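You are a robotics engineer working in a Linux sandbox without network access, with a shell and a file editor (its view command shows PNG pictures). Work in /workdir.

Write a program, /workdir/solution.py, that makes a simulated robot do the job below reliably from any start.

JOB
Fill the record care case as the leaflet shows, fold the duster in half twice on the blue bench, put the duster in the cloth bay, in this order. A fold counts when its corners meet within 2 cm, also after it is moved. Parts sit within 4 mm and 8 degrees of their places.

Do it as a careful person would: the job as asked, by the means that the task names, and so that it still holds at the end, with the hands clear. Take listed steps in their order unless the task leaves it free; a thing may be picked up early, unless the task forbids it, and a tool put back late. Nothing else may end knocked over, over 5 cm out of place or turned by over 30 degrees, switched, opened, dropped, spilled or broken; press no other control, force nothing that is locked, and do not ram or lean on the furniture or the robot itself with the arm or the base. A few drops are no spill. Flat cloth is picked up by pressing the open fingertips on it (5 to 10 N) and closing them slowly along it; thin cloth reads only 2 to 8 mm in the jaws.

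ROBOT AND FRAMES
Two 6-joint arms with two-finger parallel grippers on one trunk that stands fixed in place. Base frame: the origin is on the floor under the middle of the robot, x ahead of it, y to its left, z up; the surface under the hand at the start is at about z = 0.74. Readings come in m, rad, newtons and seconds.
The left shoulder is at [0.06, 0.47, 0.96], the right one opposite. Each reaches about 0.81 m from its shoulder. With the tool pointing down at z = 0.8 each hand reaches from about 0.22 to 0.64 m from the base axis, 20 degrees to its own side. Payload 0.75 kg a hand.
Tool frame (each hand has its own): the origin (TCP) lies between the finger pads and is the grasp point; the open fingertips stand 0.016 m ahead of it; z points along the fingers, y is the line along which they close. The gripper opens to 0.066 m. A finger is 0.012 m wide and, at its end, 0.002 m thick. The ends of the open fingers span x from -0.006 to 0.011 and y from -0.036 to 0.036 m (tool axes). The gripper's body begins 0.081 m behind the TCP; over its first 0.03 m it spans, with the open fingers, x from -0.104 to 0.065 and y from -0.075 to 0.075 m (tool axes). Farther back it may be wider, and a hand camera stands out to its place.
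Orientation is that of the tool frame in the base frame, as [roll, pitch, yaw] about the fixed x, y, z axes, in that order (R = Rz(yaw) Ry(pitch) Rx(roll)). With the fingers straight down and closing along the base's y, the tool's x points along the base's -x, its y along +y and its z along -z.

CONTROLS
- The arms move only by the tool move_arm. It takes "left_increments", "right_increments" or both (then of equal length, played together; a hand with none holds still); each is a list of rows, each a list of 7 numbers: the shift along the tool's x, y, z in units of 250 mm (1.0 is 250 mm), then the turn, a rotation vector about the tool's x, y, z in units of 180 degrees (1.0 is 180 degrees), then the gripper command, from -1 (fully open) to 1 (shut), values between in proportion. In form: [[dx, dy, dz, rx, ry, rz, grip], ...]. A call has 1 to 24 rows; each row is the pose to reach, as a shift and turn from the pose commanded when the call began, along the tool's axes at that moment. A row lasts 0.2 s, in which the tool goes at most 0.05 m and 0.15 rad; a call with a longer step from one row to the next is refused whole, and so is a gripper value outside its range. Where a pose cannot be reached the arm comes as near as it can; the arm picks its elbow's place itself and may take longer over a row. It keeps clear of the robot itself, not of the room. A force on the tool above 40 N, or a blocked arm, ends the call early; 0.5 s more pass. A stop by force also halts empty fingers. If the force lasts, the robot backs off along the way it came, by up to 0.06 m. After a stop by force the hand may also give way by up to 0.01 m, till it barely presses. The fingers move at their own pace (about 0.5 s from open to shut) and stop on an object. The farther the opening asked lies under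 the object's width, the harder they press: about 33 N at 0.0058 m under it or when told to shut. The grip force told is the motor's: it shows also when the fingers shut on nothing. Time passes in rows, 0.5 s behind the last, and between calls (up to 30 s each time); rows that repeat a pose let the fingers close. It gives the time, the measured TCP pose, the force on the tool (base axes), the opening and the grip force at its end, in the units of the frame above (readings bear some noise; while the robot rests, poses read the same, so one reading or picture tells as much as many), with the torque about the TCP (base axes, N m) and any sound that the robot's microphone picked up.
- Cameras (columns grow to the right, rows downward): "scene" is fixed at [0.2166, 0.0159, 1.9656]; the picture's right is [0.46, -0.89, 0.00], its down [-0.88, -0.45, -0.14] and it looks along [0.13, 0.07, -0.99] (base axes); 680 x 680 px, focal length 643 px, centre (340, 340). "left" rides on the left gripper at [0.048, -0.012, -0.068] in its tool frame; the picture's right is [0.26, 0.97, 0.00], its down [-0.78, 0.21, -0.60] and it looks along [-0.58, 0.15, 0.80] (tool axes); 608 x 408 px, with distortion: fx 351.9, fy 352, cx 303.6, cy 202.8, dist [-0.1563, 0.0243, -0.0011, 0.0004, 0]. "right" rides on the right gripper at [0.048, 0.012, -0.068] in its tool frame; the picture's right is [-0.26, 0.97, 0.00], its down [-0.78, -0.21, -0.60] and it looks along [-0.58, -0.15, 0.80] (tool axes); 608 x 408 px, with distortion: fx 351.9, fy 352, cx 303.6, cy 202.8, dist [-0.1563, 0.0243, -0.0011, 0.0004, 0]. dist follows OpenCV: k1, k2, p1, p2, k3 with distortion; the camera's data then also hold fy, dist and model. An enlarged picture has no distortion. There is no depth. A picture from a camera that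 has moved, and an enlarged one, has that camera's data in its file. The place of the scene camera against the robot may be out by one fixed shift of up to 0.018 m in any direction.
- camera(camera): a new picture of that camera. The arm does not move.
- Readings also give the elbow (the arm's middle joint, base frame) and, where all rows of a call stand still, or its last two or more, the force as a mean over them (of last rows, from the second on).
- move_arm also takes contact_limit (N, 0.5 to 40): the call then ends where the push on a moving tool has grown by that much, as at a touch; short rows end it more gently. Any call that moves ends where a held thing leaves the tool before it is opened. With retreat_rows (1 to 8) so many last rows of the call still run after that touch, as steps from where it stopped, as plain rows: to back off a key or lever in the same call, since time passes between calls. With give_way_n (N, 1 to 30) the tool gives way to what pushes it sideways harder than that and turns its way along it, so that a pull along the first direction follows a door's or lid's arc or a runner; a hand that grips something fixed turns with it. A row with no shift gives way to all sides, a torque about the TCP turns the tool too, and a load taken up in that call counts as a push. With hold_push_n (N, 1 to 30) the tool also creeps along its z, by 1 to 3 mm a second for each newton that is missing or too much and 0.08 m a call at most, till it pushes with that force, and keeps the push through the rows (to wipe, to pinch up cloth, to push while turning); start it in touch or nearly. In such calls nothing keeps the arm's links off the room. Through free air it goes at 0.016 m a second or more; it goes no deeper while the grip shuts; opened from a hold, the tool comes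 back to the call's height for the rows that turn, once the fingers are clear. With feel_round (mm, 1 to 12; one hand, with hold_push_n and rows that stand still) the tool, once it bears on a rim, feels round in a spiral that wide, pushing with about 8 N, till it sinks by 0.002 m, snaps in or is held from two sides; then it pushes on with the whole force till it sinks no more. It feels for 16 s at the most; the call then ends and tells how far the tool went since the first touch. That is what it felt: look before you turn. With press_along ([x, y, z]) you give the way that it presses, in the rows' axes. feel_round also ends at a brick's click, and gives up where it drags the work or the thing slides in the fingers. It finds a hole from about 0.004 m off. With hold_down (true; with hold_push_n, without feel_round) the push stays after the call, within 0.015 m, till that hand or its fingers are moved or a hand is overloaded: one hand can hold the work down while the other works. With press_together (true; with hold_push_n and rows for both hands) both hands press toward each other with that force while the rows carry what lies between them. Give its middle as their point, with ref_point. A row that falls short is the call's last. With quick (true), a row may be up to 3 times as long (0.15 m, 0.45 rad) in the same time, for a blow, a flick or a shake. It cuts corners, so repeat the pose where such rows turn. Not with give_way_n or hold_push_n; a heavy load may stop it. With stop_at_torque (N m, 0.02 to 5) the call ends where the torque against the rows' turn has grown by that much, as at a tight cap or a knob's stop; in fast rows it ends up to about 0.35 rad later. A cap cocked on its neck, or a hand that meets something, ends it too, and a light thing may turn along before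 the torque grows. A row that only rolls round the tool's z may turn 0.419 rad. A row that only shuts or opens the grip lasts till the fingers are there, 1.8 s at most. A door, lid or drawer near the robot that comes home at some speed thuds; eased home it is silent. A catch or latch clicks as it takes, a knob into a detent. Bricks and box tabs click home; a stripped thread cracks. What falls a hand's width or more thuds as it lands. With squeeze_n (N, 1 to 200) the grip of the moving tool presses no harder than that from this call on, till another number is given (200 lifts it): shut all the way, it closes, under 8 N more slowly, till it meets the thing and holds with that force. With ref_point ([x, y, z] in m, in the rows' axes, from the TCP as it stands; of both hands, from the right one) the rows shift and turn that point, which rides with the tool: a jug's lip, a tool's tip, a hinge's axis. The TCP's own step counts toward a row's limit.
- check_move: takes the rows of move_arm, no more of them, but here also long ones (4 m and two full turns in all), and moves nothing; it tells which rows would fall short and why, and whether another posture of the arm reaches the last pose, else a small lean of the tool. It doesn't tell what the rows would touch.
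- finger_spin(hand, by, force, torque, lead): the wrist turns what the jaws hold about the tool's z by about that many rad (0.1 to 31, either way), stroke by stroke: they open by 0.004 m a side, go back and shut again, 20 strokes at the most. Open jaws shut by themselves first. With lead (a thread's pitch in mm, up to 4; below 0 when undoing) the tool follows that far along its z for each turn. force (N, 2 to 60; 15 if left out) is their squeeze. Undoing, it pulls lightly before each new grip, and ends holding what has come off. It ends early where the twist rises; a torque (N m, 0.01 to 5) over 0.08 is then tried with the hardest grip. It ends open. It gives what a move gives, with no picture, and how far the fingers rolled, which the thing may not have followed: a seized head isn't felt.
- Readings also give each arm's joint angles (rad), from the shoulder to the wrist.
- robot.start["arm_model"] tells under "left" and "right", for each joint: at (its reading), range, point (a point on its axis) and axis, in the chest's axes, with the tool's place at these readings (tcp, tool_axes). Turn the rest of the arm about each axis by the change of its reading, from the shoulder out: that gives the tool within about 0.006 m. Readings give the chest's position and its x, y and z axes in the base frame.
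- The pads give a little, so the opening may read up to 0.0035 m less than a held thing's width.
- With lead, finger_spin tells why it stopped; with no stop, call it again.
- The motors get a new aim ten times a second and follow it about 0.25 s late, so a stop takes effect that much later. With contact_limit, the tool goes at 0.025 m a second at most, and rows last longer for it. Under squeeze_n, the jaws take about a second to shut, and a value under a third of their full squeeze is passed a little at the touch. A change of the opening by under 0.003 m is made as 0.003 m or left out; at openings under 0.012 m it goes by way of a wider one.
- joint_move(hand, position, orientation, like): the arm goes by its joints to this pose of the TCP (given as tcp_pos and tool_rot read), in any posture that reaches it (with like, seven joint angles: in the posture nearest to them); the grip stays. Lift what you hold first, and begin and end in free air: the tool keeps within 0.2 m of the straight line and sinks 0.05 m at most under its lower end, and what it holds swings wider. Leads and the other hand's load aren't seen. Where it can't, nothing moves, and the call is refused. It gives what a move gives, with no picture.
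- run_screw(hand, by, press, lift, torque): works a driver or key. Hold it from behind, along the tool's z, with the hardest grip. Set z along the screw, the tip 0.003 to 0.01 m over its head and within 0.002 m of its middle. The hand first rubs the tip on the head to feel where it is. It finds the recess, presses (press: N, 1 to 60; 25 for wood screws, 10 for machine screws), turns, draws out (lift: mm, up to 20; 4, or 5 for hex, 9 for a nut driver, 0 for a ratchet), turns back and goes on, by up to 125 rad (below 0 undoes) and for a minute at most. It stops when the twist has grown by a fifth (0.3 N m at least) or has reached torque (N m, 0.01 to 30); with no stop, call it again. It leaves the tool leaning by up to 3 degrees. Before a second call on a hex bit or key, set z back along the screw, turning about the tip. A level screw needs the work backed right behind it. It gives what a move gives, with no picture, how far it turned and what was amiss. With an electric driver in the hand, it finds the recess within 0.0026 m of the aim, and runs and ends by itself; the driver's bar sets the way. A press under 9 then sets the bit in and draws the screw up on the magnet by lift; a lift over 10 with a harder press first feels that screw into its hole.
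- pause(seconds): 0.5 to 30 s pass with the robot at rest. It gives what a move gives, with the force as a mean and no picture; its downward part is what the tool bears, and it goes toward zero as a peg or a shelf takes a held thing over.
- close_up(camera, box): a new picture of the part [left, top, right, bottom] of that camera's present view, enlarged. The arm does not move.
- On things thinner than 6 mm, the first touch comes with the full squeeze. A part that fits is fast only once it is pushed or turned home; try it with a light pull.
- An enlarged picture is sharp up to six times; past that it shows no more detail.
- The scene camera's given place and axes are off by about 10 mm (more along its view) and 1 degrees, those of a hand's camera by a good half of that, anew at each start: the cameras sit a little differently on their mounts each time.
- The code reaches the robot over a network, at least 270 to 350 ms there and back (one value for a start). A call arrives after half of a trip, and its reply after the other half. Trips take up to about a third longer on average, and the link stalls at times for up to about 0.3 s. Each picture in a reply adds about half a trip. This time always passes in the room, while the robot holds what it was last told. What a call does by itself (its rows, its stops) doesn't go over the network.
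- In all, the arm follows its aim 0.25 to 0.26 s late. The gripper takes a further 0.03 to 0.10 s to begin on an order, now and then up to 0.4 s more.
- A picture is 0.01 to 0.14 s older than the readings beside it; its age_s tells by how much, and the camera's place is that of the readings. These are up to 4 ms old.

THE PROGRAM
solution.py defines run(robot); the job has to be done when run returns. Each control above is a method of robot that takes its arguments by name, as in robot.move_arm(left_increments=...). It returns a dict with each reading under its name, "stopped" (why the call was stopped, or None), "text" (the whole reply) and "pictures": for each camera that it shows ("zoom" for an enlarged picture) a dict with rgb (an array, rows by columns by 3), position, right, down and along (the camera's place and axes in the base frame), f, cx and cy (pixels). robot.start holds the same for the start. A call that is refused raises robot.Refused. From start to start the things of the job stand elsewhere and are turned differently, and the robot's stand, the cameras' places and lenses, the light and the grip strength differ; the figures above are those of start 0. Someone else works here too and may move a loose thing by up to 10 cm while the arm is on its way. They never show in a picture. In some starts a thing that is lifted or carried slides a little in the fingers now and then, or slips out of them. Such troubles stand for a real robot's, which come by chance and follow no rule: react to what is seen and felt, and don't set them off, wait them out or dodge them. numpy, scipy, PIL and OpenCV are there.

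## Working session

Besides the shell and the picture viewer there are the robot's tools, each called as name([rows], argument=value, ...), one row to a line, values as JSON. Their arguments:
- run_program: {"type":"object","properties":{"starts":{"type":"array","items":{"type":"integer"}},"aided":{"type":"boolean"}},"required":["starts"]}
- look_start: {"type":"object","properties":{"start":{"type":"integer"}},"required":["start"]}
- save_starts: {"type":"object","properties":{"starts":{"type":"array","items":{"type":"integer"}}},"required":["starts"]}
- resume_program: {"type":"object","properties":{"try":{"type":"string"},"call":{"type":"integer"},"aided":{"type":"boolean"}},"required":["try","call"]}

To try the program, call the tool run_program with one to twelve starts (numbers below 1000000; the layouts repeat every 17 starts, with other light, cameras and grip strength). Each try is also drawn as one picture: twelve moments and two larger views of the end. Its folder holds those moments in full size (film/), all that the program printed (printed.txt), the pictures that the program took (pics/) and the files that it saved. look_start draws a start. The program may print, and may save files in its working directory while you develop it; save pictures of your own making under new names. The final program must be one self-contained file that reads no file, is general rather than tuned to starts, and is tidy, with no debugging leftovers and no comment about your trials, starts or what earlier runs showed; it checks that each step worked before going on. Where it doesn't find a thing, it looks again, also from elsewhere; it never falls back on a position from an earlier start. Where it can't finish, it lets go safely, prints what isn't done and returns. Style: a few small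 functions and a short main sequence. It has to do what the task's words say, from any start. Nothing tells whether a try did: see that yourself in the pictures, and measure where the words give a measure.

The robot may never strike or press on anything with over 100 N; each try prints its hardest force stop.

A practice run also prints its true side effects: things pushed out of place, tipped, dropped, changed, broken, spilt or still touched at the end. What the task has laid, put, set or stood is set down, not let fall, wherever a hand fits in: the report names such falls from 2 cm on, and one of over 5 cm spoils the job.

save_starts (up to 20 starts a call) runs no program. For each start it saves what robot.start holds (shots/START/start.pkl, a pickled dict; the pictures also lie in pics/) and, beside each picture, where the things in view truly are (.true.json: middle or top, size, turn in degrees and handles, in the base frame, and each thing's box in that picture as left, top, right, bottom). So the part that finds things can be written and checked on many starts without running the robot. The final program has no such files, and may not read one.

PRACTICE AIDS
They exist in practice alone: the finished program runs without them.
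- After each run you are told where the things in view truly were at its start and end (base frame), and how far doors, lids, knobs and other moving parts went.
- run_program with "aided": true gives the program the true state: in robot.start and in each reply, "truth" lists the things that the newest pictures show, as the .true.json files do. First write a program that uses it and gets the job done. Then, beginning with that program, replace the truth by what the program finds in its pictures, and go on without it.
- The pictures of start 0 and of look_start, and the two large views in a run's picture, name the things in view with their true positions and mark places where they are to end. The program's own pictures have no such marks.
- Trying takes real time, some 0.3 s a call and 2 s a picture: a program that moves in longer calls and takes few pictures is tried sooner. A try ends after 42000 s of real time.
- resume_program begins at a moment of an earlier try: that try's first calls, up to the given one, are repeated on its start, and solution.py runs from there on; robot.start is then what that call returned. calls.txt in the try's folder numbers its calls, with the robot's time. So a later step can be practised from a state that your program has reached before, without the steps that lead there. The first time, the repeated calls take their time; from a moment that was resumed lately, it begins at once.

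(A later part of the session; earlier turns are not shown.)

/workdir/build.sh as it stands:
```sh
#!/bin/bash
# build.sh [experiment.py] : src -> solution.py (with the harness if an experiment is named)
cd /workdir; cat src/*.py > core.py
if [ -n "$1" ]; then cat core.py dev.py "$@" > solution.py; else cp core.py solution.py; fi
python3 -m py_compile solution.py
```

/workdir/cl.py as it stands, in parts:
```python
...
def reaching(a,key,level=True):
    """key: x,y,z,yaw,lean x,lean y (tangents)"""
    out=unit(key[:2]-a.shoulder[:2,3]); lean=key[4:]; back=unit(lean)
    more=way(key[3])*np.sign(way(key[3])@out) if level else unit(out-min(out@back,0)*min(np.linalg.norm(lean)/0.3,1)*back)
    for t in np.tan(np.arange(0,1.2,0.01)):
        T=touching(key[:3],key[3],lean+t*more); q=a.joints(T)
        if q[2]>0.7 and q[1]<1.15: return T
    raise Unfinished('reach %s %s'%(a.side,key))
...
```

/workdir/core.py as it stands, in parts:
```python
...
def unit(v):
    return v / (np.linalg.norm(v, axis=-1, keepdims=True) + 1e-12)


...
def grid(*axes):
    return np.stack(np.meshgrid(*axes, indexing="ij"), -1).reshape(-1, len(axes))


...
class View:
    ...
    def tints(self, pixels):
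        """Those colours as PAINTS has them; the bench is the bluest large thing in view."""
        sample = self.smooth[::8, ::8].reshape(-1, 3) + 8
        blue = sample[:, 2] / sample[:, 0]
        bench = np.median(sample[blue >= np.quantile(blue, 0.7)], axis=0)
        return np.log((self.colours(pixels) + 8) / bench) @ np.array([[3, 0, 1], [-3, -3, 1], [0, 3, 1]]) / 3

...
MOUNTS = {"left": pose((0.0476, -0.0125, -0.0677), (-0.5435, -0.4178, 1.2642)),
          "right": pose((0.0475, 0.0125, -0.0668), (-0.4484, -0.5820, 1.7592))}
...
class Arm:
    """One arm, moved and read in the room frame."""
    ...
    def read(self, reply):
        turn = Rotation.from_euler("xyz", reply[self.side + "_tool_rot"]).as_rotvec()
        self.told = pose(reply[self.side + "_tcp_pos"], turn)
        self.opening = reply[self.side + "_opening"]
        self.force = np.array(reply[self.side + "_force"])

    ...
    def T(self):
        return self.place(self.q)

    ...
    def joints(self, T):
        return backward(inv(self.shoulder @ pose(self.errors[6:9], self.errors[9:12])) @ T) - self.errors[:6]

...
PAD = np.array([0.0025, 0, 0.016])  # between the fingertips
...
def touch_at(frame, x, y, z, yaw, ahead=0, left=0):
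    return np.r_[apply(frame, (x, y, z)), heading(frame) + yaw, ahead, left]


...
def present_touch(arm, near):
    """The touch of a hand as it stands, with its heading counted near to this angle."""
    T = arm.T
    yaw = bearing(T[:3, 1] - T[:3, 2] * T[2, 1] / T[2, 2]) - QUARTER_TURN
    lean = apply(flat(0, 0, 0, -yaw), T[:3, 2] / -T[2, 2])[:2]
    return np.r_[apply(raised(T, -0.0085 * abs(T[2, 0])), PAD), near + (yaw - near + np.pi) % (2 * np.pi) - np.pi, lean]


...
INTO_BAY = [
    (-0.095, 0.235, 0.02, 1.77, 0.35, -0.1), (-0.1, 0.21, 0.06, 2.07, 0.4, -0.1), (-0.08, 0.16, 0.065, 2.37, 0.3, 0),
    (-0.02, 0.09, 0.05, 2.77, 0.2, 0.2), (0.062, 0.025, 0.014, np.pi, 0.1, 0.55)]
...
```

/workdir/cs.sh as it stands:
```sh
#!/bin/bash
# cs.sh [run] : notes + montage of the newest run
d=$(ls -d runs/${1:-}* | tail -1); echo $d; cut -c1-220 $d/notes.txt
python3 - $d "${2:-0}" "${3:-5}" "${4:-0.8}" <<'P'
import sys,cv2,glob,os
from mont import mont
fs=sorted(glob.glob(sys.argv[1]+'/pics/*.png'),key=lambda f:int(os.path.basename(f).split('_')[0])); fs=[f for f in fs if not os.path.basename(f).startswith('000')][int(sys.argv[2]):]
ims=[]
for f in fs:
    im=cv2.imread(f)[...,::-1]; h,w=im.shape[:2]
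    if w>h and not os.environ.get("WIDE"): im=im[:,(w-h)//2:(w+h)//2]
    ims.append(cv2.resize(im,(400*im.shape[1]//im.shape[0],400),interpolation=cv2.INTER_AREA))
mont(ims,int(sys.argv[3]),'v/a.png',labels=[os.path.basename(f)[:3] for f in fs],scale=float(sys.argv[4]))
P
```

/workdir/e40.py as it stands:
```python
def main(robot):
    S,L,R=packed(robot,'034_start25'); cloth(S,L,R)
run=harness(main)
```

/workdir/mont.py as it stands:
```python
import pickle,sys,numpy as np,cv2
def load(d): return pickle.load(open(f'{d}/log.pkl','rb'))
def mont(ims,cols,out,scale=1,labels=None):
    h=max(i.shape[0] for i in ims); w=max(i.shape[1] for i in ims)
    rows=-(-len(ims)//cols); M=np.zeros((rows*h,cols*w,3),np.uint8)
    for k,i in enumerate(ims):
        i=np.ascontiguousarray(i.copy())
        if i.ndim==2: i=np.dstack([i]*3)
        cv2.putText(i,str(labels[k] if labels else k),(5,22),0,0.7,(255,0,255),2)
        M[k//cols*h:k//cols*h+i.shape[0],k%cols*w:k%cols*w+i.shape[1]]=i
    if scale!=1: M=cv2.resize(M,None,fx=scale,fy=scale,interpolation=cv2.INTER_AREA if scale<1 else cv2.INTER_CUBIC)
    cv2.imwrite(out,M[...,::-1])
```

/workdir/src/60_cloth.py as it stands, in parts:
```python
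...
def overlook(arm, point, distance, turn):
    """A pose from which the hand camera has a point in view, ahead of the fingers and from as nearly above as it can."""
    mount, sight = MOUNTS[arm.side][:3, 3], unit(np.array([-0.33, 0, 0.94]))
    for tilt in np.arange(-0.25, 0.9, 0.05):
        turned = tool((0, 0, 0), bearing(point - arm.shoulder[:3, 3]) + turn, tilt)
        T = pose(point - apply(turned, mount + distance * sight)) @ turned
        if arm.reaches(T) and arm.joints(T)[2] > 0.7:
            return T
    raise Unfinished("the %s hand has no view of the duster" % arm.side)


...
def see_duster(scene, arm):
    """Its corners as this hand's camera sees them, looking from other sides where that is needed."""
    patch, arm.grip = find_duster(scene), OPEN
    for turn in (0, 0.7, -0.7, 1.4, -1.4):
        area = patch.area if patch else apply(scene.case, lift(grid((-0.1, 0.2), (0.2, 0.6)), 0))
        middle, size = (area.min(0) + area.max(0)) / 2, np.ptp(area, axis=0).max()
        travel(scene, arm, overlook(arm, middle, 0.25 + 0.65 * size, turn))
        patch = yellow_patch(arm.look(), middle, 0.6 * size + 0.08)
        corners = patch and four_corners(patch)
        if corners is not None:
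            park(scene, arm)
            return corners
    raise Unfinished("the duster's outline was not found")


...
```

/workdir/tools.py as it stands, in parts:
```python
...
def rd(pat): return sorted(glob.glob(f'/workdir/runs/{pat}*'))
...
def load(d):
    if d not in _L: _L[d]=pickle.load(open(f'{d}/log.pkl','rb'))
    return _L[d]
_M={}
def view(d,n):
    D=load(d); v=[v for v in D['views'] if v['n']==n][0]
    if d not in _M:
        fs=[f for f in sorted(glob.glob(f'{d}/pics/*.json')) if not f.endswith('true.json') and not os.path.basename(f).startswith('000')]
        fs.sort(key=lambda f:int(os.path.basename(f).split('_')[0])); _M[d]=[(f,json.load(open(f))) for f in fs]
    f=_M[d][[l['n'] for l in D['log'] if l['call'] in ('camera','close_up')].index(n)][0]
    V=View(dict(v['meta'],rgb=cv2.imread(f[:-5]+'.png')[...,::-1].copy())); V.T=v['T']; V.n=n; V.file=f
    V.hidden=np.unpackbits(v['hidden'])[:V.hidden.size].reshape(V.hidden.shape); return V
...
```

resume_program(try="034_start25", call=185, aided=true)

```text
start 25: the program ran to its end; ended at 526 s after 15 calls; force stops 0; side effects: none; picture: runs/065_start25/film.png
truly, at the start (base frame, m): wash bottle middle [0.616, -0.142, 0.788], turned -70.0 degrees; stylus fluid bottle middle [0.6, -0.244, 0.771], turned -57.0 degrees; stylus brush middle [0.507, -0.371, 0.761], turned -93.0 degrees; record weight middle [0.55, -0.088, 0.762], turned -85.0 degrees; single adapter middle [0.551, -0.167, 0.754], turned -82.0 degrees; bubble level middle [0.548, -0.248, 0.753], turned -85.0 degrees; record brush middle [0.567, 0.009, 0.755], turned -91.0 degrees; spare stylus pod middle [0.62, -0.322, 0.756], turned -108.0 degrees; duster middle [0.47, 0.271, 0.742],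 its own corners [[0.301, 0.39, 0.741], [0.341, 0.115, 0.741], [0.637, 0.146, 0.741], [0.594, 0.438, 0.741]], 98% lying open; blue bench top [0.625, 0.1, 0.74], turned -90.0 degrees; cloth bay top [0.4, -0.071, 0.746], turned -90.0 degrees; record care case middle [0.4, -0.155, 0.755], turned -90.0 degrees
truly, at the end (base frame, m): wash bottle middle [0.465, -0.201, 0.794], turned -99.0 degrees; stylus fluid bottle middle [0.466, -0.257, 0.777], turned -57.0 degrees; stylus brush middle [0.466, -0.309, 0.767], turned 58.0 degrees; record weight middle [0.4, -0.204, 0.768], turned -39.0 degrees; single adapter middle [0.401, -0.264, 0.76], turned -35.0 degrees; bubble level middle [0.401, -0.313, 0.759], turned 6.0 degrees; record brush middle [0.334, -0.224, 0.761], turned 90.0 degrees; spare stylus pod middle [0.335, -0.308, 0.762], turned 90.0 degrees; duster middle [0.47, 0.271, 0.742], its own corners [[0.301, 0.39, 0.741], [0.341, 0.115, 0.741], [0.637, 0.146, 0.741], [0.594, 0.438, 0.741]], 98% lying open; blue bench top [0.625, 0.1, 0.74], turned -90.0 degrees; cloth bay top [0.4, -0.071, 0.746], turned -90.0 degrees
line 1507, in run
    try: main(spy)
         ~~~~^^^^^
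  File "solution.py", line 1588, in main
    S,L,R=packed(robot,'034_start25'); cloth(S,L,R)
                                       ~~~~~^^^^^^^
  File "solution.py", line 1584, in cloth
    c=lay_out(S,L); fold(S,L,R,c,FIRST_FOLD,(0,0),0.04,8)
  File "solution.py", line 1440, in lay_out
    corners = see_duster(scene, arm)
  File "solution.py", line 1554, in g
    r=f(*a,**k)
  File "solution.py", line 1274, in see_duster
    raise Unfinished("the duster's outline was not found")
<run_path>.Unfinished: the duster's outline was not found
```

```bash
cd /workdir && WIDE=1 ./cs.sh "" 0 3 0.7
```

```text
runs/065_start25
[15 525] Traceback (most recent call last):
  File "solution.py", line 1507, in run
    try: main(spy)
         ~~~~^^^^^
  File "solution.py", line 1588, in main
    S,L,R=packed(robot,'034_start25'); cloth(S,L,R)
                                       ~~~~~^^^^^^^
  File "solution.py", line 1584, in cloth
    c=lay_out(S,L); fold(S,L,R,c,FIRST_FOLD,(0,0),0.04,8)
  File "solution.py", line 1440, in lay_out
    corners = see_duster(scene, arm)
  File "solution.py", line 1554, in g
    r=f(*a,**k)
  File "solution.py", line 1274, in see_duster
    raise Unfinished("the duster's outline was not found")
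<run_path>.Unfinished: the duster's outline was not found

[15 525] cpu 0.609981162
```

View /workdir/v/a.png

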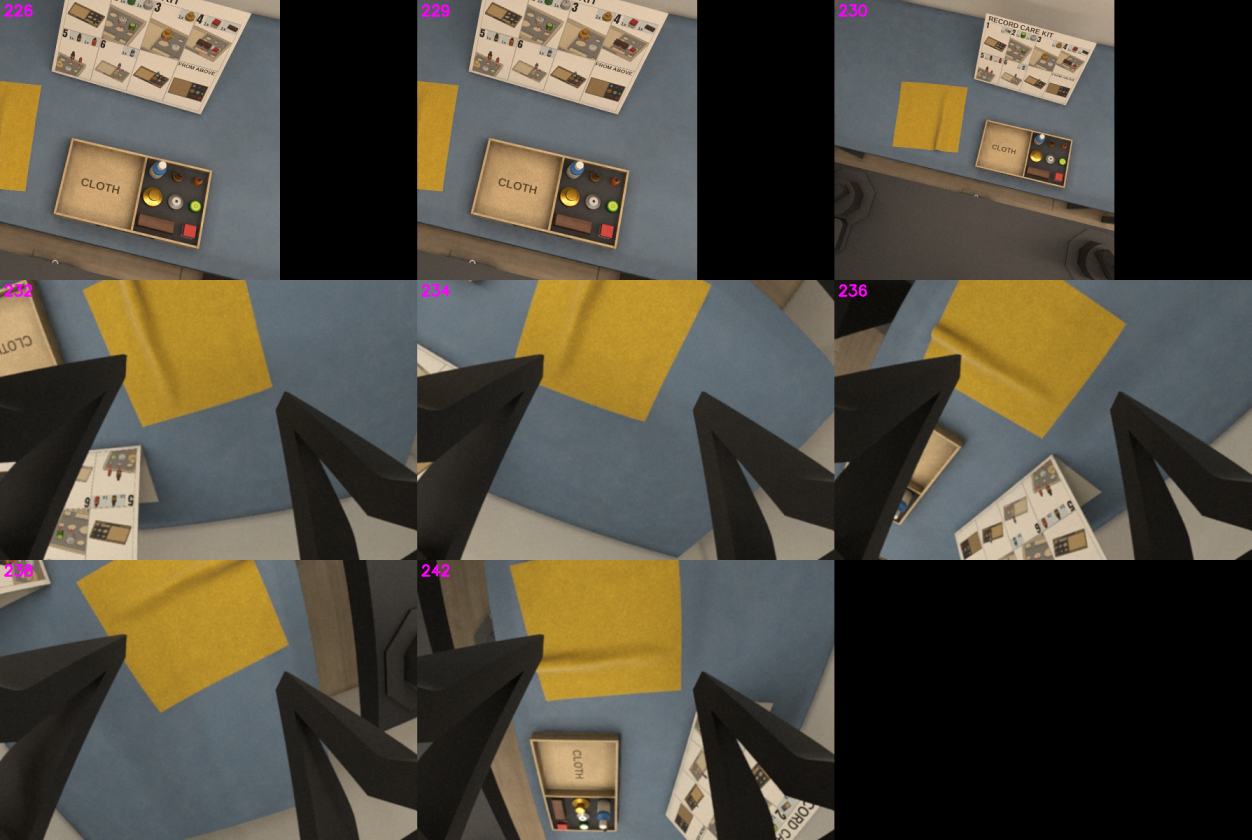

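```bash
cd /workdir && python3 - <<'EOF'
p='src/60_cloth.py'; s=open(p).read()
s=s.replace('''    """A pose from which the hand camera has a point in view, ahead of the fingers and from as nearly above as it can."""
    mount, sight = MOUNTS[arm.side][:3, 3], unit(np.array([-0.33, 0, 0.94]))
''','''    """A pose from which the hand camera sees a point between the fingertips, from as nearly above as it can."""
    mount = MOUNTS[arm.side][:3, 3]
    sight = unit(PAD - mount)
''').replace("0.25 + 0.65 * size","0.25 + 0.75 * size")
open(p,'w').write(s)
EOF
./build.sh trc.py e40.py
```

```text
(no output)
```

resume_program(try="034_start25", call=185, aided=true)

```text
start 25: the program ran to its end; ended at 985 s after 180 calls; force stops 0; side effects: rk cloth is still touched; picture: runs/066_start25/film.png
truly, at the start (base frame, m): wash bottle middle [0.616, -0.142, 0.788], turned -70.0 degrees; stylus fluid bottle middle [0.6, -0.244, 0.771], turned -57.0 degrees; stylus brush middle [0.507, -0.371, 0.761], turned -93.0 degrees; record weight middle [0.55, -0.088, 0.762], turned -85.0 degrees; single adapter middle [0.551, -0.167, 0.754], turned -82.0 degrees; bubble level middle [0.548, -0.248, 0.753], turned -85.0 degrees; record brush middle [0.567, 0.009, 0.755], turned -91.0 degrees; spare stylus pod middle [0.62, -0.322, 0.756], turned -108.0 degrees; duster middle [0.47, 0.271, 0.742], its own corners [[0.301, 0.39, 0.741], [0.341, 0.115, 0.741], [0.637, 0.146, 0.741], [0.594, 0.438, 0.741]], 98% lying open; blue bench top [0.625, 0.1, 0.74], turned -90.0 degrees; cloth bay top [0.4, -0.071, 0.746], turned -90.0 degrees; record care case middle [0.4, -0.155, 0.755], turned -90.0 degrees
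truly, at the end (base frame, m): wash bottle middle [0.465, -0.201, 0.794], turned -99.0 degrees; stylus fluid bottle middle [0.466, -0.257, 0.777], turned -57.0 degrees; stylus brush middle [0.466, -0.309, 0.767], turned 58.0 degrees; record weight middle [0.4, -0.204, 0.768], turned -39.0 degrees; single adapter middle [0.401, -0.264, 0.76], turned -35.0 degrees; bubble level middle [0.401, -0.313, 0.759], turned 6.0 degrees; record brush middle [0.334, -0.224, 0.761], turned 90.0 degrees; spare stylus pod middle [0.335, -0.308, 0.762], turned 90.0 degrees; duster middle [0.397, 0.138, 0.747], its own corners [[0.479, 0.196, 0.745], [0.47, 0.186, 0.74], [0.479, 0.196, 0.741], [0.479, 0.186, 0.741]], 24% lying open; blue bench top [0.625, 0.1, 0.74], turned -90.0 degrees; cloth bay top [0.4, -0.071, 0.746], turned -90.0 degrees; record care case middle [0.4, -0.155, 0.755], turned -90.0 degrees
^^^^^^^^^^^^^^^^^^^^^^^^^^^^^^^^^^
  File "solution.py", line 1371, in carry
    paths = joint_paths({arm: [present_touch(arm, route[0][3]), *route] for arm, route in routes.items()}, step)
  File "solution.py", line 1332, in joint_paths
    return {arm: [arm.joints(reaching(arm, touch, level)) for touch in touches] for arm, touches in between.items()}
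                             ~~~~~~~~^^^^^^^^^^^^^^^^^^^
  File "solution.py", line 1323, in reaching
    raise Unfinished("the duster is out of the %s hand's reach" % arm.side)
<run_path>.Unfinished: the duster is out of the right hand's reach
```

```bash
cd /workdir && WIDE=1 ./cs.sh "" 2 4 0.55
```

```text
runs/066_start25
[9 510] see l [[-58,272],[237,302],[198,590],[-97,545]] spans [[297,299],[276,291]] off [[-2,0],[-1,-2],[0,-1],[-4,3]]
[9 510] slide [85,327,0] -1.45 -> [30,267,0] -1.57
[12 521] pressed [('l', '[1,0,2]', [-3.0, 3.0, 12.0])]
[17 535] TRUE released [[-101,530,1],[-113,232,1],[184,224,1],[192,520,1]] d [298 418 293 297 419 296] top 0.743
[23 551] see l [[-114,231],[181,224],[192,519],[-100,530]] spans [[295,292],[299,295]] off [[-1,0],[1,1],[3,0],[0,1]]
[23 551] slide [-67,379,0] -0.03 -> [-82,379,0] 0.0
[26 562] pressed [('l', '[2,-1,2]', [-2.0, 1.0, 16.0])]
[31 574] TRUE released [[-112,528,1],[-117,229,1],[178,226,1],[185,521,1]] d [299 419 297 295 420 295] top 0.743
[37 590] see l [[-119,231],[176,228],[187,517],[-112,528]] spans [[294,299],[298,289]] off [[0,0],[2,-2],[2,-2],[-2,4]]
[37 590] slide [36,483,0] -1.59 -> [35,501,0] -1.57
[39 599] pressed [('l', '[2,0,3]', [-9.0, 4.0, 14.0])]
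[43 609] TRUE released [[-112,534,1],[-115,237,1],[177,231,1],[187,529,1]] d [297 419 299 292 420 298] top 0.742
[49 625] see l [[-115,237],[174,233],[187,531],[-110,535]] spans [[289,297],[298,298]] off [[-2,-1],[0,0],[3,-2],[0,-2]]
[49 625] slide [-72,385,0] 0.0 -> [-91,379,0] 0.0
[52 636] pressed [('l', '[0,0,2]', [-6.0, 5.0, 16.0])]
[57 648] TRUE released [[-121,527,1],[-118,230,1],[177,233,1],[176,530,1]] d [297 419 297 295 420 297] top 0.743
[63 664] see l [[-122,232],[175,235],[178,526],[-121,527]] spans [[296,299],[295,291]] off [[0,0],[4,-2],[2,-2],[-2,4]]
[63 664] slide [26,274,0] -1.54 -> [30,257,0] -1.57
[66 676] pressed [('l', '[2,-2,2]', [-4.0, 5.0, 10.0])]
[71 687] TRUE released [[-117,515,1],[-115,219,1],[182,222,1],[178,519,1]] d [296 419 295 297 419 297] top 0.743
[77 703] see l [[-117,218],[178,222],[178,519],[-115,515]] spans [[295,293],[297,297]] off [[-2,0],[2,1],[4,0],[0,0]]
[83 722] see r [[-118,219],[179,222],[166,506],[-114,516]] spans [[298,280],[297,284]] off [[-3,-1],[3,0],[3,0],[12,13]]
[87 741] pressed [('r', '[2,3,2]', [-13.0, -16.0, 16.0]), ('l', '[1,1,2]', [-11.0, 5.0, 20.0])]
[96 756] REPLY move_arm stopped in row 1 (left hand): the held thing left the tool; the commanded pose is now the measured one ['stopped in row 1 (left hand): the held thing left the tool; the commanded pose is now the m
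[100 762] pinched [('r', 1.8), ('l', 1.8)]
[113 804] TRUE released [[189,365,2],[-110,376,1],[-112,374,1],[187,365,1]] d [299 301   2   3 297 299] top 0.752
[119 821] see l [[-114,231],[181,217],[190,366],[-111,378]] spans [[296,301],[148,148]] off [[-1,-1],[1,-2],[-1,-4],[-3,-1]]
[125 839] see r [[-115,238],[181,219],[187,364],[-111,380]] spans [[296,299],[142,146]] off [[2,1],[1,-4],[-1,-6],[0,1]]
[130 859] pressed [('r', '[2,5,2]', [-7.0, -8.0, 28.0]), ('l', '[2,-2,1]', [-15.0, 9.0, 30.0])]
[134 866] REPLY move_arm stopped in row 1 (left hand): the held thing left the tool; the commanded pose is now the measured one ['stopped in row 1 (left hand): the held thing left the tool; the commanded pose is now the 
[138 873] REPLY move_arm stopped in row 1 (left hand): the held thing left the tool; the commanded pose is now the measured one ['stopped in row 1 (left hand): the held thing left the tool; the commanded pose is now the 
[140 876] REPLY move_arm stopped in row 1 (left hand): the held thing left the tool; the commanded pose is now the measured one ['stopped in row 1 (left hand): the held thing left the tool; the commanded pose is now the 
[142 879] REPLY move_arm stopped in row 1 (left hand): the held thing left the tool; the commanded pose is now the measured one ['stopped in row 1 (left hand): the held thing left the tool; the commanded pose is now the 
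[146 890] pinched [('r', 2.0), ('l', 5.0)]
[159 936] TRUE released [[74,364,5],[67,350,0],[75,362,1],[76,352,1]] d [16  5 13 14  9 10] top 0.765
[165 956] see r [[-72,233],[38,219],[84,366],[-60,368]] spans [[111,145],[136,154]] off [[-10,-2],[-17,-17],[-9,-4],[-8,-14]]
[168 968] pressed [('r', '[1,0,2]', [-13.0, -26.0, 15.0])]
[180 985] pinched [('r', 2.2)]
[180 985] Traceback (most recent call last):
  File "solution.py", line 1508, in run
    try: main(spy)
         ~~~~^^^^^
  File "solution.py", line 1589, in main
    S,L,R=packed(robot,'034_start25'); cloth(S,L,R)
                                       ~~~~~^^^^^^^
  File "solution.py", line 1587, in cloth
    stow(S,R)
    ~~~~^^^^^
  File "solution.py", line 1478, in stow
    carry({arm: [touch_at(scene.case, *touch) for touch in INTO_BAY]})
    ~~~~~^^^^^^^^^^^^^^^^^^^^^^^^^^^^^^^^^^^^^^^^^^^^^^^^^^^^^^^^^^^^^
  File "solution.py", line 1371, in carry
    paths = joint_paths({arm: [present_touch(arm, route[0][3]), *route] for arm, route in routes.items()}, step)
  File "solution.py", line 1332, in joint_paths
    return {arm: [arm.joints(reaching(arm, touch, level)) for touch in touches] for arm, touches in between.items()}
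                             ~~~~~~~~^^^^^^^^^^^^^^^^^^^
  File "solution.py", line 1323, in reaching
    raise Unfinished("the duster is out of the %s hand's reach" % arm.side)
<run_path>.Unfinished: the duster is out of the right hand's reach

[180 985] cpu 5.384423217999999
```

View /workdir/v/a.png

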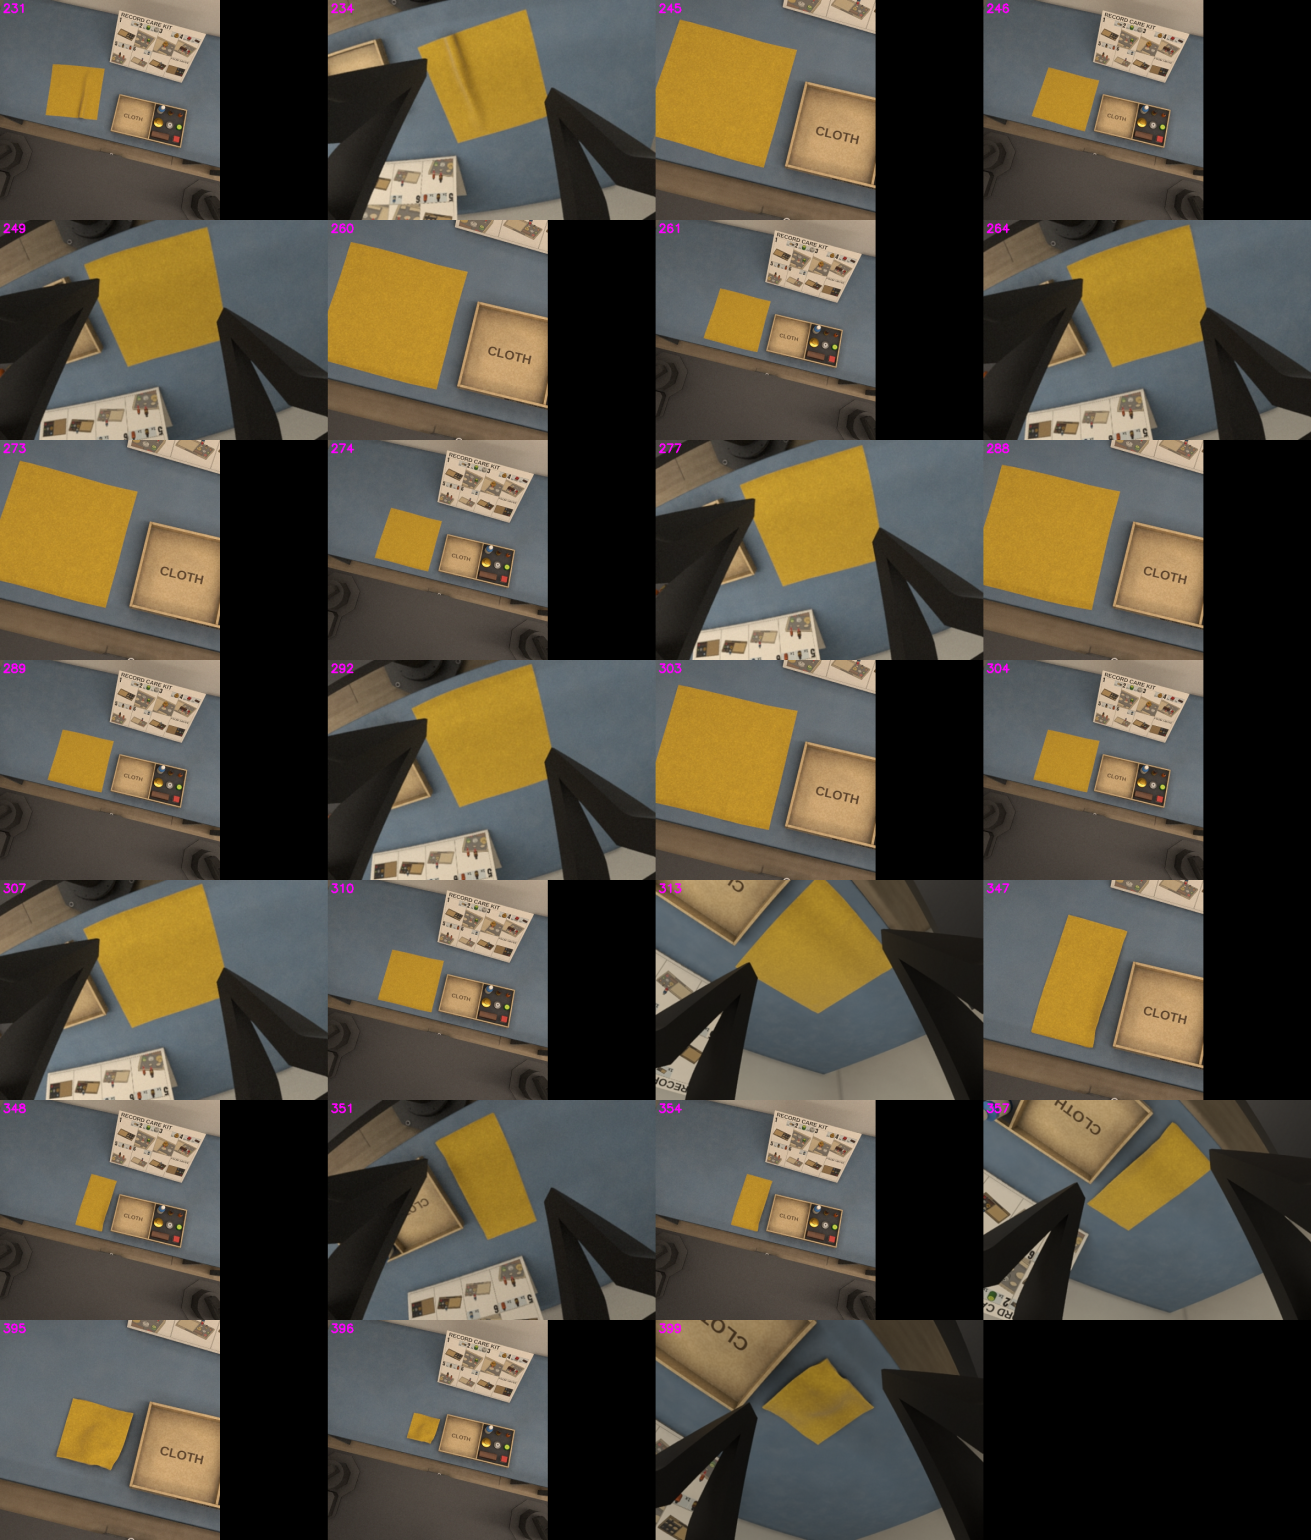

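```bash
cd /workdir && cat tools.py mont.py; grep -n "" runs/066_start25/calls.txt | sed -n '340,352p' | cut -c1-120
```

```text
import pickle,glob,json,cv2,numpy as np,os
from mont import mont
from core import *
np.set_printoptions(precision=4,suppress=True,linewidth=200)
def rd(pat): return sorted(glob.glob(f'/workdir/runs/{pat}*'))
_L={}
def load(d):
    if d not in _L: _L[d]=pickle.load(open(f'{d}/log.pkl','rb'))
    return _L[d]
_M={}
def view(d,n):
    D=load(d); v=[v for v in D['views'] if v['n']==n][0]
    if d not in _M:
        fs=[f for f in sorted(glob.glob(f'{d}/pics/*.json')) if not f.endswith('true.json') and not os.path.basename(f).startswith('000')]
        fs.sort(key=lambda f:int(os.path.basename(f).split('_')[0])); _M[d]=[(f,json.load(open(f))) for f in fs]
    f=_M[d][[l['n'] for l in D['log'] if l['call'] in ('camera','close_up')].index(n)][0]
    V=View(dict(v['meta'],rgb=cv2.imread(f[:-5]+'.png')[...,::-1].copy())); V.T=v['T']; V.n=n; V.file=f
    V.hidden=np.unpackbits(v['hidden'])[:V.hidden.size].reshape(V.hidden.shape); return V
def dots(im,px,col=(0,255,0),r=10):
    for p in px: cv2.circle(im,tuple(np.clip(np.round(p*16),-1e5,1e5).astype(int).tolist()),r,col,-1,cv2.LINE_AA,4)
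    return im
def overlay(v,edges,T,im=None,col=(0,255,0),r=10):
    im=np.ascontiguousarray(v.rgb.copy()) if im is None else im
    cs,_=cv2.findContours(v.hidden,0,1); cv2.drawContours(im,cs,-1,(255,0,0),1)
    return dots(im,edge_pixels(v,edges,T)[1],col,r)
import pickle,sys,numpy as np,cv2
def load(d): return pickle.load(open(f'{d}/log.pkl','rb'))
def mont(ims,cols,out,scale=1,labels=None):
    h=max(i.shape[0] for i in ims); w=max(i.shape[1] for i in ims)
    rows=-(-len(ims)//cols); M=np.zeros((rows*h,cols*w,3),np.uint8)
    for k,i in enumerate(ims):
        i=np.ascontiguousarray(i.copy())
        if i.ndim==2: i=np.dstack([i]*3)
        cv2.putText(i,str(labels[k] if labels else k),(5,22),0,0.7,(255,0,255),2)
        M[k//cols*h:k//cols*h+i.shape[0],k%cols*w:k%cols*w+i.shape[1]]=i
    if scale!=1: M=cv2.resize(M,None,fx=scale,fy=scale,interpolation=cv2.INTER_AREA if scale<1 else cv2.INTER_CUBIC)
    cv2.imwrite(out,M[...,::-1])
340:340 925.8 s move_arm
341:341 927.6 s move_arm
342:342 933.3 s move_arm
343:343 936.5 s move_arm
344:344 936.9 s close_up
345:345 937.4 s camera
346:346 943.3 s move_arm
347:347 946.3 s move_arm
348:348 946.7 s camera
349:349 952.6 s move_arm
350:350 955.6 s move_arm
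351:351 961.4 s move_arm
352:352 964.2 s move_arm
```

```bash
cd /workdir && cat > t20.py <<'EOF'
from tools import *
import sys
d=rd(sys.argv[1])[0]; D=load(d); ims=[]
for v in D['views']:
    if 'dist' not in v['meta'] or not np.any(v['meta']['dist']): continue
    if v['n'] not in map(int,sys.argv[2].split(',')): continue
    V=view(d,v['n']); px=grid(np.arange(408),np.arange(608))[:,::-1].reshape(408,608,2)
    t=V.tints(px); y=np.clip(-t[...,1]*150,0,255).astype(np.uint8)
    ims+=[V.rgb,cv2.applyColorMap(y,cv2.COLORMAP_JET)[...,::-1]]
    m=-t[...,1]>0.5; print(v['n'],np.quantile(t[m],[.05,.5,.95],axis=0).round(2).tolist())
mont(ims,2,'v/a.png')
EOF
python3 t20.py 066 83,125,165
```

```text
Traceback (most recent call last):
  File "/workdir/t20.py", line 11, in <module>
    mont(ims,2,'v/a.png')
    ~~~~^^^^^^^^^^^^^^^^^
  File "/workdir/mont.py", line 4, in mont
    h=max(i.shape[0] for i in ims); w=max(i.shape[1] for i in ims)
ValueError: max() iterable argument is empty
```

View /workdir/v/a.png

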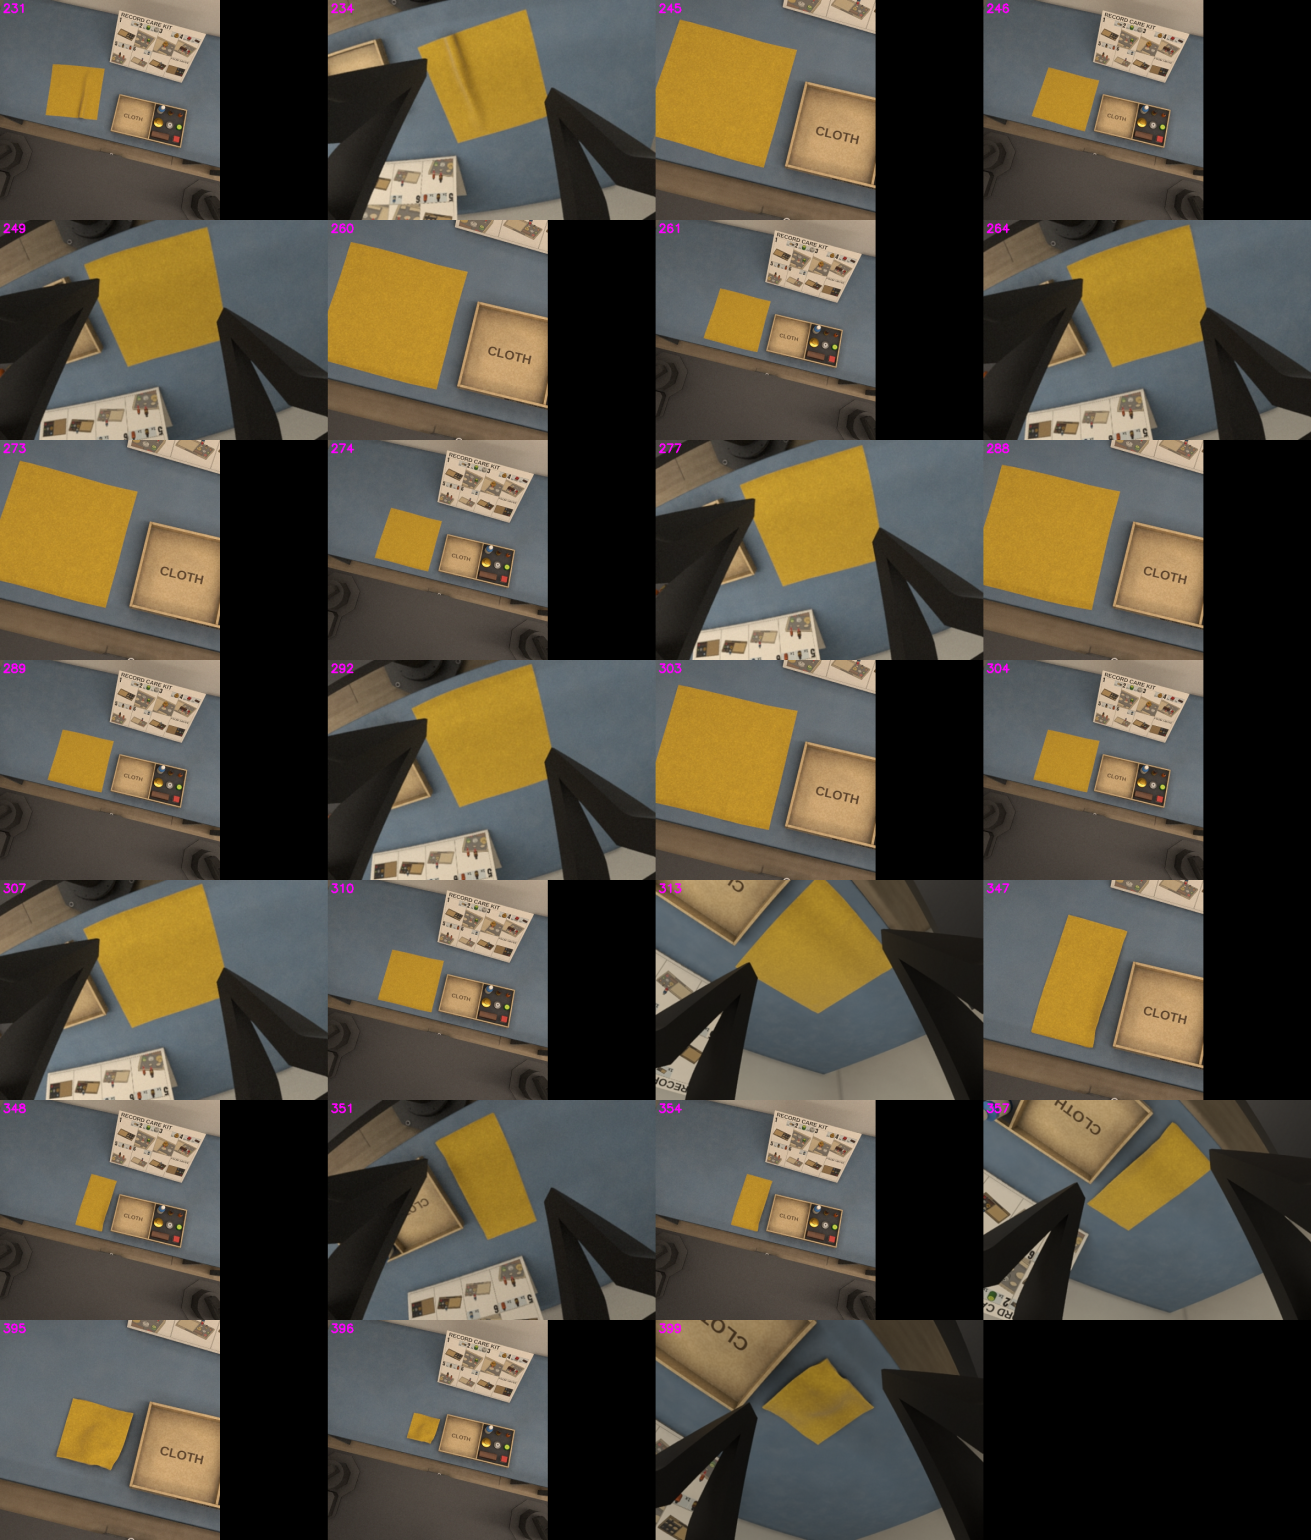

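```bash
cd /workdir && cat > t20.py <<'EOF'
from tools import *
import sys
d=rd(sys.argv[1])[0]; D=load(d); ims=[]
hv=[v for v in D['views'] if np.any(v['meta'].get('dist',0))]
for k in map(int,sys.argv[2].split(',')):
    V=view(d,hv[k]['n']); px=grid(np.arange(408),np.arange(608))[:,::-1].reshape(408,608,2)
    t=V.tints(px); y=np.clip(-t[...,1]*150,0,255).astype(np.uint8)
    ims+=[V.rgb,cv2.applyColorMap(y,cv2.COLORMAP_JET)[...,::-1]]
    m=-t[...,1]>0.5; print(V.n,np.quantile(t[m],[.05,.5,.95],axis=0).round(2).tolist())
mont(ims,2,'v/a.png',scale=0.8)
EOF
python3 t20.py 066 -4,-1
```

```text
Traceback (most recent call last):
  File "/workdir/t20.py", line 6, in <module>
    V=view(d,hv[k]['n']); px=grid(np.arange(408),np.arange(608))[:,::-1].reshape(408,608,2)
  File "/workdir/tools.py", line 18, in view
    V.hidden=np.unpackbits(v['hidden'])[:V.hidden.size].reshape(V.hidden.shape); return V
             ~~~~~~~~~~~~~~~~~~~~~~~~~~~~~~~~~~~~~~~~~~~~~~~~~~^^^^^^^^^^^^^^^^
ValueError: cannot reshape array of size 248064 into shape (680,680)
```

```bash
cd /workdir && python3 - <<'EOF'
s=open('tools.py').read()
s=s.replace("""    f=_M[d][[l['n'] for l in D['log'] if l['call'] in ('camera','close_up')].index(n)][0]""","""    ns=[l['n'] for l in D['log'] if l['call'] in ('camera','close_up')]; f=_M[d][ns.index(n)-len(ns)][0]""")
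open('tools.py','w').write(s)
EOF
python3 t20.py 066 -4,-1
```

```text
81 [[0.32, -1.14, 0.03], [0.33, -1.03, 0.12], [0.35, -0.85, 0.19]]
163 [[0.31, -1.17, -0.04], [0.34, -1.0, 0.05], [0.36, -0.63, 0.15]]
```

View /workdir/v/a.png

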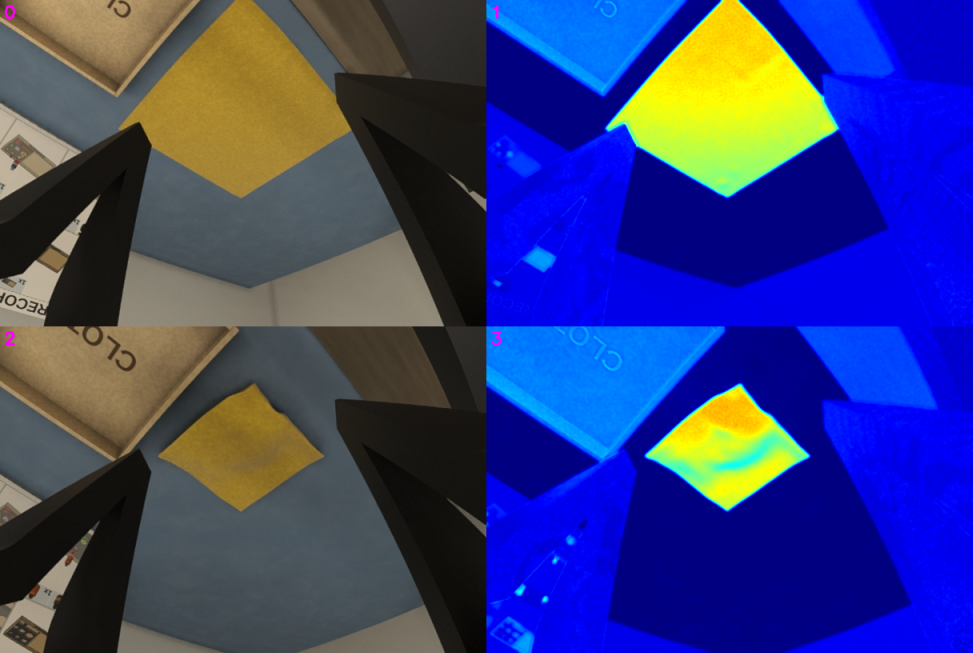

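```bash
cd /workdir && sed -n 11,42p cl.py && cat >> tools.py <<'EOF'
class _R:
    def __init__(s,D): s.start=D['start']
def arms_of(d):
    D=load(d); src=load(rd(D['keep']['resumed'])[0]) if 'resumed' in D['keep'] else D
    r=_R(src); r.start={**src['start'],**D['start']}; A=[Arm(r,s) for s in ('left','right')]
    for a in A: a.errors=D['keep'].get(a.side,np.zeros(18))
    return A
EOF
cat > t21.py <<'EOF'
from tools import *
d=rd('066')[0]; D=load(d); L,R=arms_of(d); case=D['keep']['case']; R.read(D['log'][-1]['r'])
route=[touch_at(case,*t) for t in INTO_BAY]; route=[present_touch(R,route[0][3])]+route
print(np.array(route))
for a,b in zip(route,route[1:]):
    for k in (0,.25,.5,.75,1):
        t=a+(b-a)*k
        try: T=reaching(R,t,False); print(t.round(3),np.degrees(R.joints(T)).round(),np.degrees(np.arccos(-T[2,2])).round())
        except Unfinished: print(t.round(3),'NO')
EOF
python3 t21.py
```

```text
def way(yaw): return np.array([np.cos(yaw),np.sin(yaw)])
def touching(point,yaw,lean):
    z=unit(np.r_[lean,-1]); left=np.r_[way(yaw+np.pi/2),0]; y=unit(left-z*(left@z)); T=np.eye(4); T[:3,:3]=np.c_[np.cross(y,z),y,z]
    T[:3,3]=point+np.array([0,0,0.0085*abs(T[2,0])]); return T@pose(-PAD)
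def reaching(a,key,level=True):
    """key: x,y,z,yaw,lean x,lean y (tangents)"""
    out=unit(key[:2]-a.shoulder[:2,3]); lean=key[4:]; back=unit(lean)
    more=way(key[3])*np.sign(way(key[3])@out) if level else unit(out-min(out@back,0)*min(np.linalg.norm(lean)/0.3,1)*back)
    for t in np.tan(np.arange(0,1.2,0.01)):
        T=touching(key[:3],key[3],lean+t*more); q=a.joints(T)
        if q[2]>0.7 and q[1]<1.15: return T
    raise Unfinished('reach %s %s'%(a.side,key))
def K(S,x,y,z,yaw,lean=(0,0)): return np.r_[apply(S.case,(x,y,z)),heading(S.case)+yaw,S.case[:2,:2]@lean]
def at(key,z): return np.r_[key[:2],BENCH+z,key[3:]]
def spline(plan,step):
    keys={a:np.array(k) for a,k in plan.items()}
    legs=np.max([np.linalg.norm(np.diff(k,axis=0)*(1,1,1,0.15,0.15,0.15),axis=1) for k in keys.values()],axis=0); s=np.r_[0,np.cumsum(legs)]
    t=np.linspace(0,s[-1],int(s[-1]/step)+2)[1:]
    return {a:np.array([np.interp(t,s,c) for c in k.T]).T for a,k in keys.items()}
def carry(plan,step=0.015,learn=False):
    """plan: {arm:[key,...]} from the first key on; the present pose is blended into it"""
    paths={}
    for a,ks in spline(plan,step).items():
        off=a.q-a.joints(reaching(a,plan[a][0],False)); n=len(ks)
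        paths[a]=[a.joints(reaching(a,k,False))+off*max(1-(i+1)/min(n,10),0) for i,k in enumerate(ks)]
    try: play({a:a.leads(p,True) for a,p in paths.items()})
    except Retry as e: note('carry stopped',e)
    VERBOSE and note(*[(a.side[0],((tip(a)-plan[a][-1][:3])*1000).round().astype(int).tolist(),a.opening,np.degrees(a.q).round().astype(int).tolist()) for a in plan])
    if learn:
        for a in plan: a.trim=a.trim+paths[a][-1]-a.q
def both(paths,rest=True):
    n=max(map(len,paths.values())); play({a:a.leads([p[0]]*(n-len(p))+p,rest) for a,p in paths.items()})
[[ 0.3443  0.1095  0.7492  1.5045  0.3108 -0.048 ]
 [ 0.3077  0.095   0.76    1.7901  0.35   -0.1   ]
 [ 0.3032  0.0699  0.8     2.0901  0.4    -0.1   ]
 [ 0.3242  0.0203  0.805   2.3901  0.3     0.    ]
 [ 0.3856 -0.0485  0.79    2.7901  0.2     0.2   ]
 [ 0.4689 -0.1118  0.754   3.1617  0.1     0.55  ]]
[ 0.344  0.11   0.749  1.505  0.311 -0.048] [ 61.  59.  51.   7.  54. -26.] 17.0
[ 0.335  0.106  0.752  1.576  0.321 -0.061] [ 61.  57.  56.   8.  52. -30.] 18.0
[ 0.326  0.102  0.755  1.647  0.33  -0.074] [ 62.  55.  60.   9.  49. -35.] 19.0
[ 0.317  0.099  0.757  1.719  0.34  -0.087] [ 62.  52.  64.  11.  47. -39.] 19.0
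[ 0.308  0.095  0.76   1.79   0.35  -0.1  ] [ 62.  50.  67.  12.  45. -44.] 20.0
[ 0.308  0.095  0.76   1.79   0.35  -0.1  ] [ 62.  50.  67.  12.  45. -44.] 20.0
[ 0.307  0.089  0.77   1.865  0.362 -0.1  ] [ 61.  48.  69.  15.  46. -51.] 21.0
[ 0.305  0.082  0.78   1.94   0.375 -0.1  ] [ 61.  47.  71.  18.  47. -58.] 21.0
[ 0.304  0.076  0.79   2.015  0.388 -0.1  ] [ 60.  45.  72.  20.  48. -64.] 22.0
[ 0.303  0.07   0.8    2.09   0.4   -0.1  ] [ 59.  43.  73.  23.  50. -70.] 22.0
[ 0.303  0.07   0.8    2.09   0.4   -0.1  ] [ 59.  43.  73.  23.  50. -70.] 22.0
[ 0.308  0.058  0.801  2.165  0.375 -0.075] [ 57.  44.  72.  23.  55. -75.] 21.0
[ 0.314  0.045  0.802  2.24   0.35  -0.05 ] [ 56.  44.  71.  22.  59. -80.] 19.0
[ 0.319  0.033  0.804  2.315  0.325 -0.025] [ 55.  44.  70.  21.  63. -84.] 18.0
[0.324 0.02  0.805 2.39  0.3   0.   ] [ 54.  45.  68.  20.  67. -89.] 17.0
[0.324 0.02  0.805 2.39  0.3   0.   ] [ 54.  45.  68.  20.  67. -89.] 17.0
[0.34  0.003 0.801 2.49  0.275 0.05 ] [ 52.  47.  64.  18.  73. -95.] 16.0
[ 0.355 -0.014  0.798  2.59   0.25   0.1  ] [  50.   50.   59.   15.   80. -101.] 15.0
[ 0.37  -0.031  0.794  2.69   0.225  0.15 ] [  49.   53.   54.   12.   85. -106.] 15.0
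[ 0.386 -0.048  0.79   2.79   0.2    0.2  ] [  48.   55.   50.    8.   90. -112.] 16.0
[ 0.386 -0.048  0.79   2.79   0.2    0.2  ] [  48.   55.   50.    8.   90. -112.] 16.0
[ 0.406 -0.064  0.781  2.883  0.175  0.288] [  47.   62.   40.    3.   98. -118.] 19.0
[ 0.427 -0.08   0.772  2.976  0.15   0.375] [  53.   64.   40.  -18.   97. -112.] 28.0
[ 0.448 -0.096  0.763  3.069  0.125  0.462] [  51.   65.   40.  -20.   96. -119.] 29.0
[ 0.469 -0.112  0.754  3.162  0.1    0.55 ] [  49.   66.   42.  -24.   93. -124.] 32.0
```

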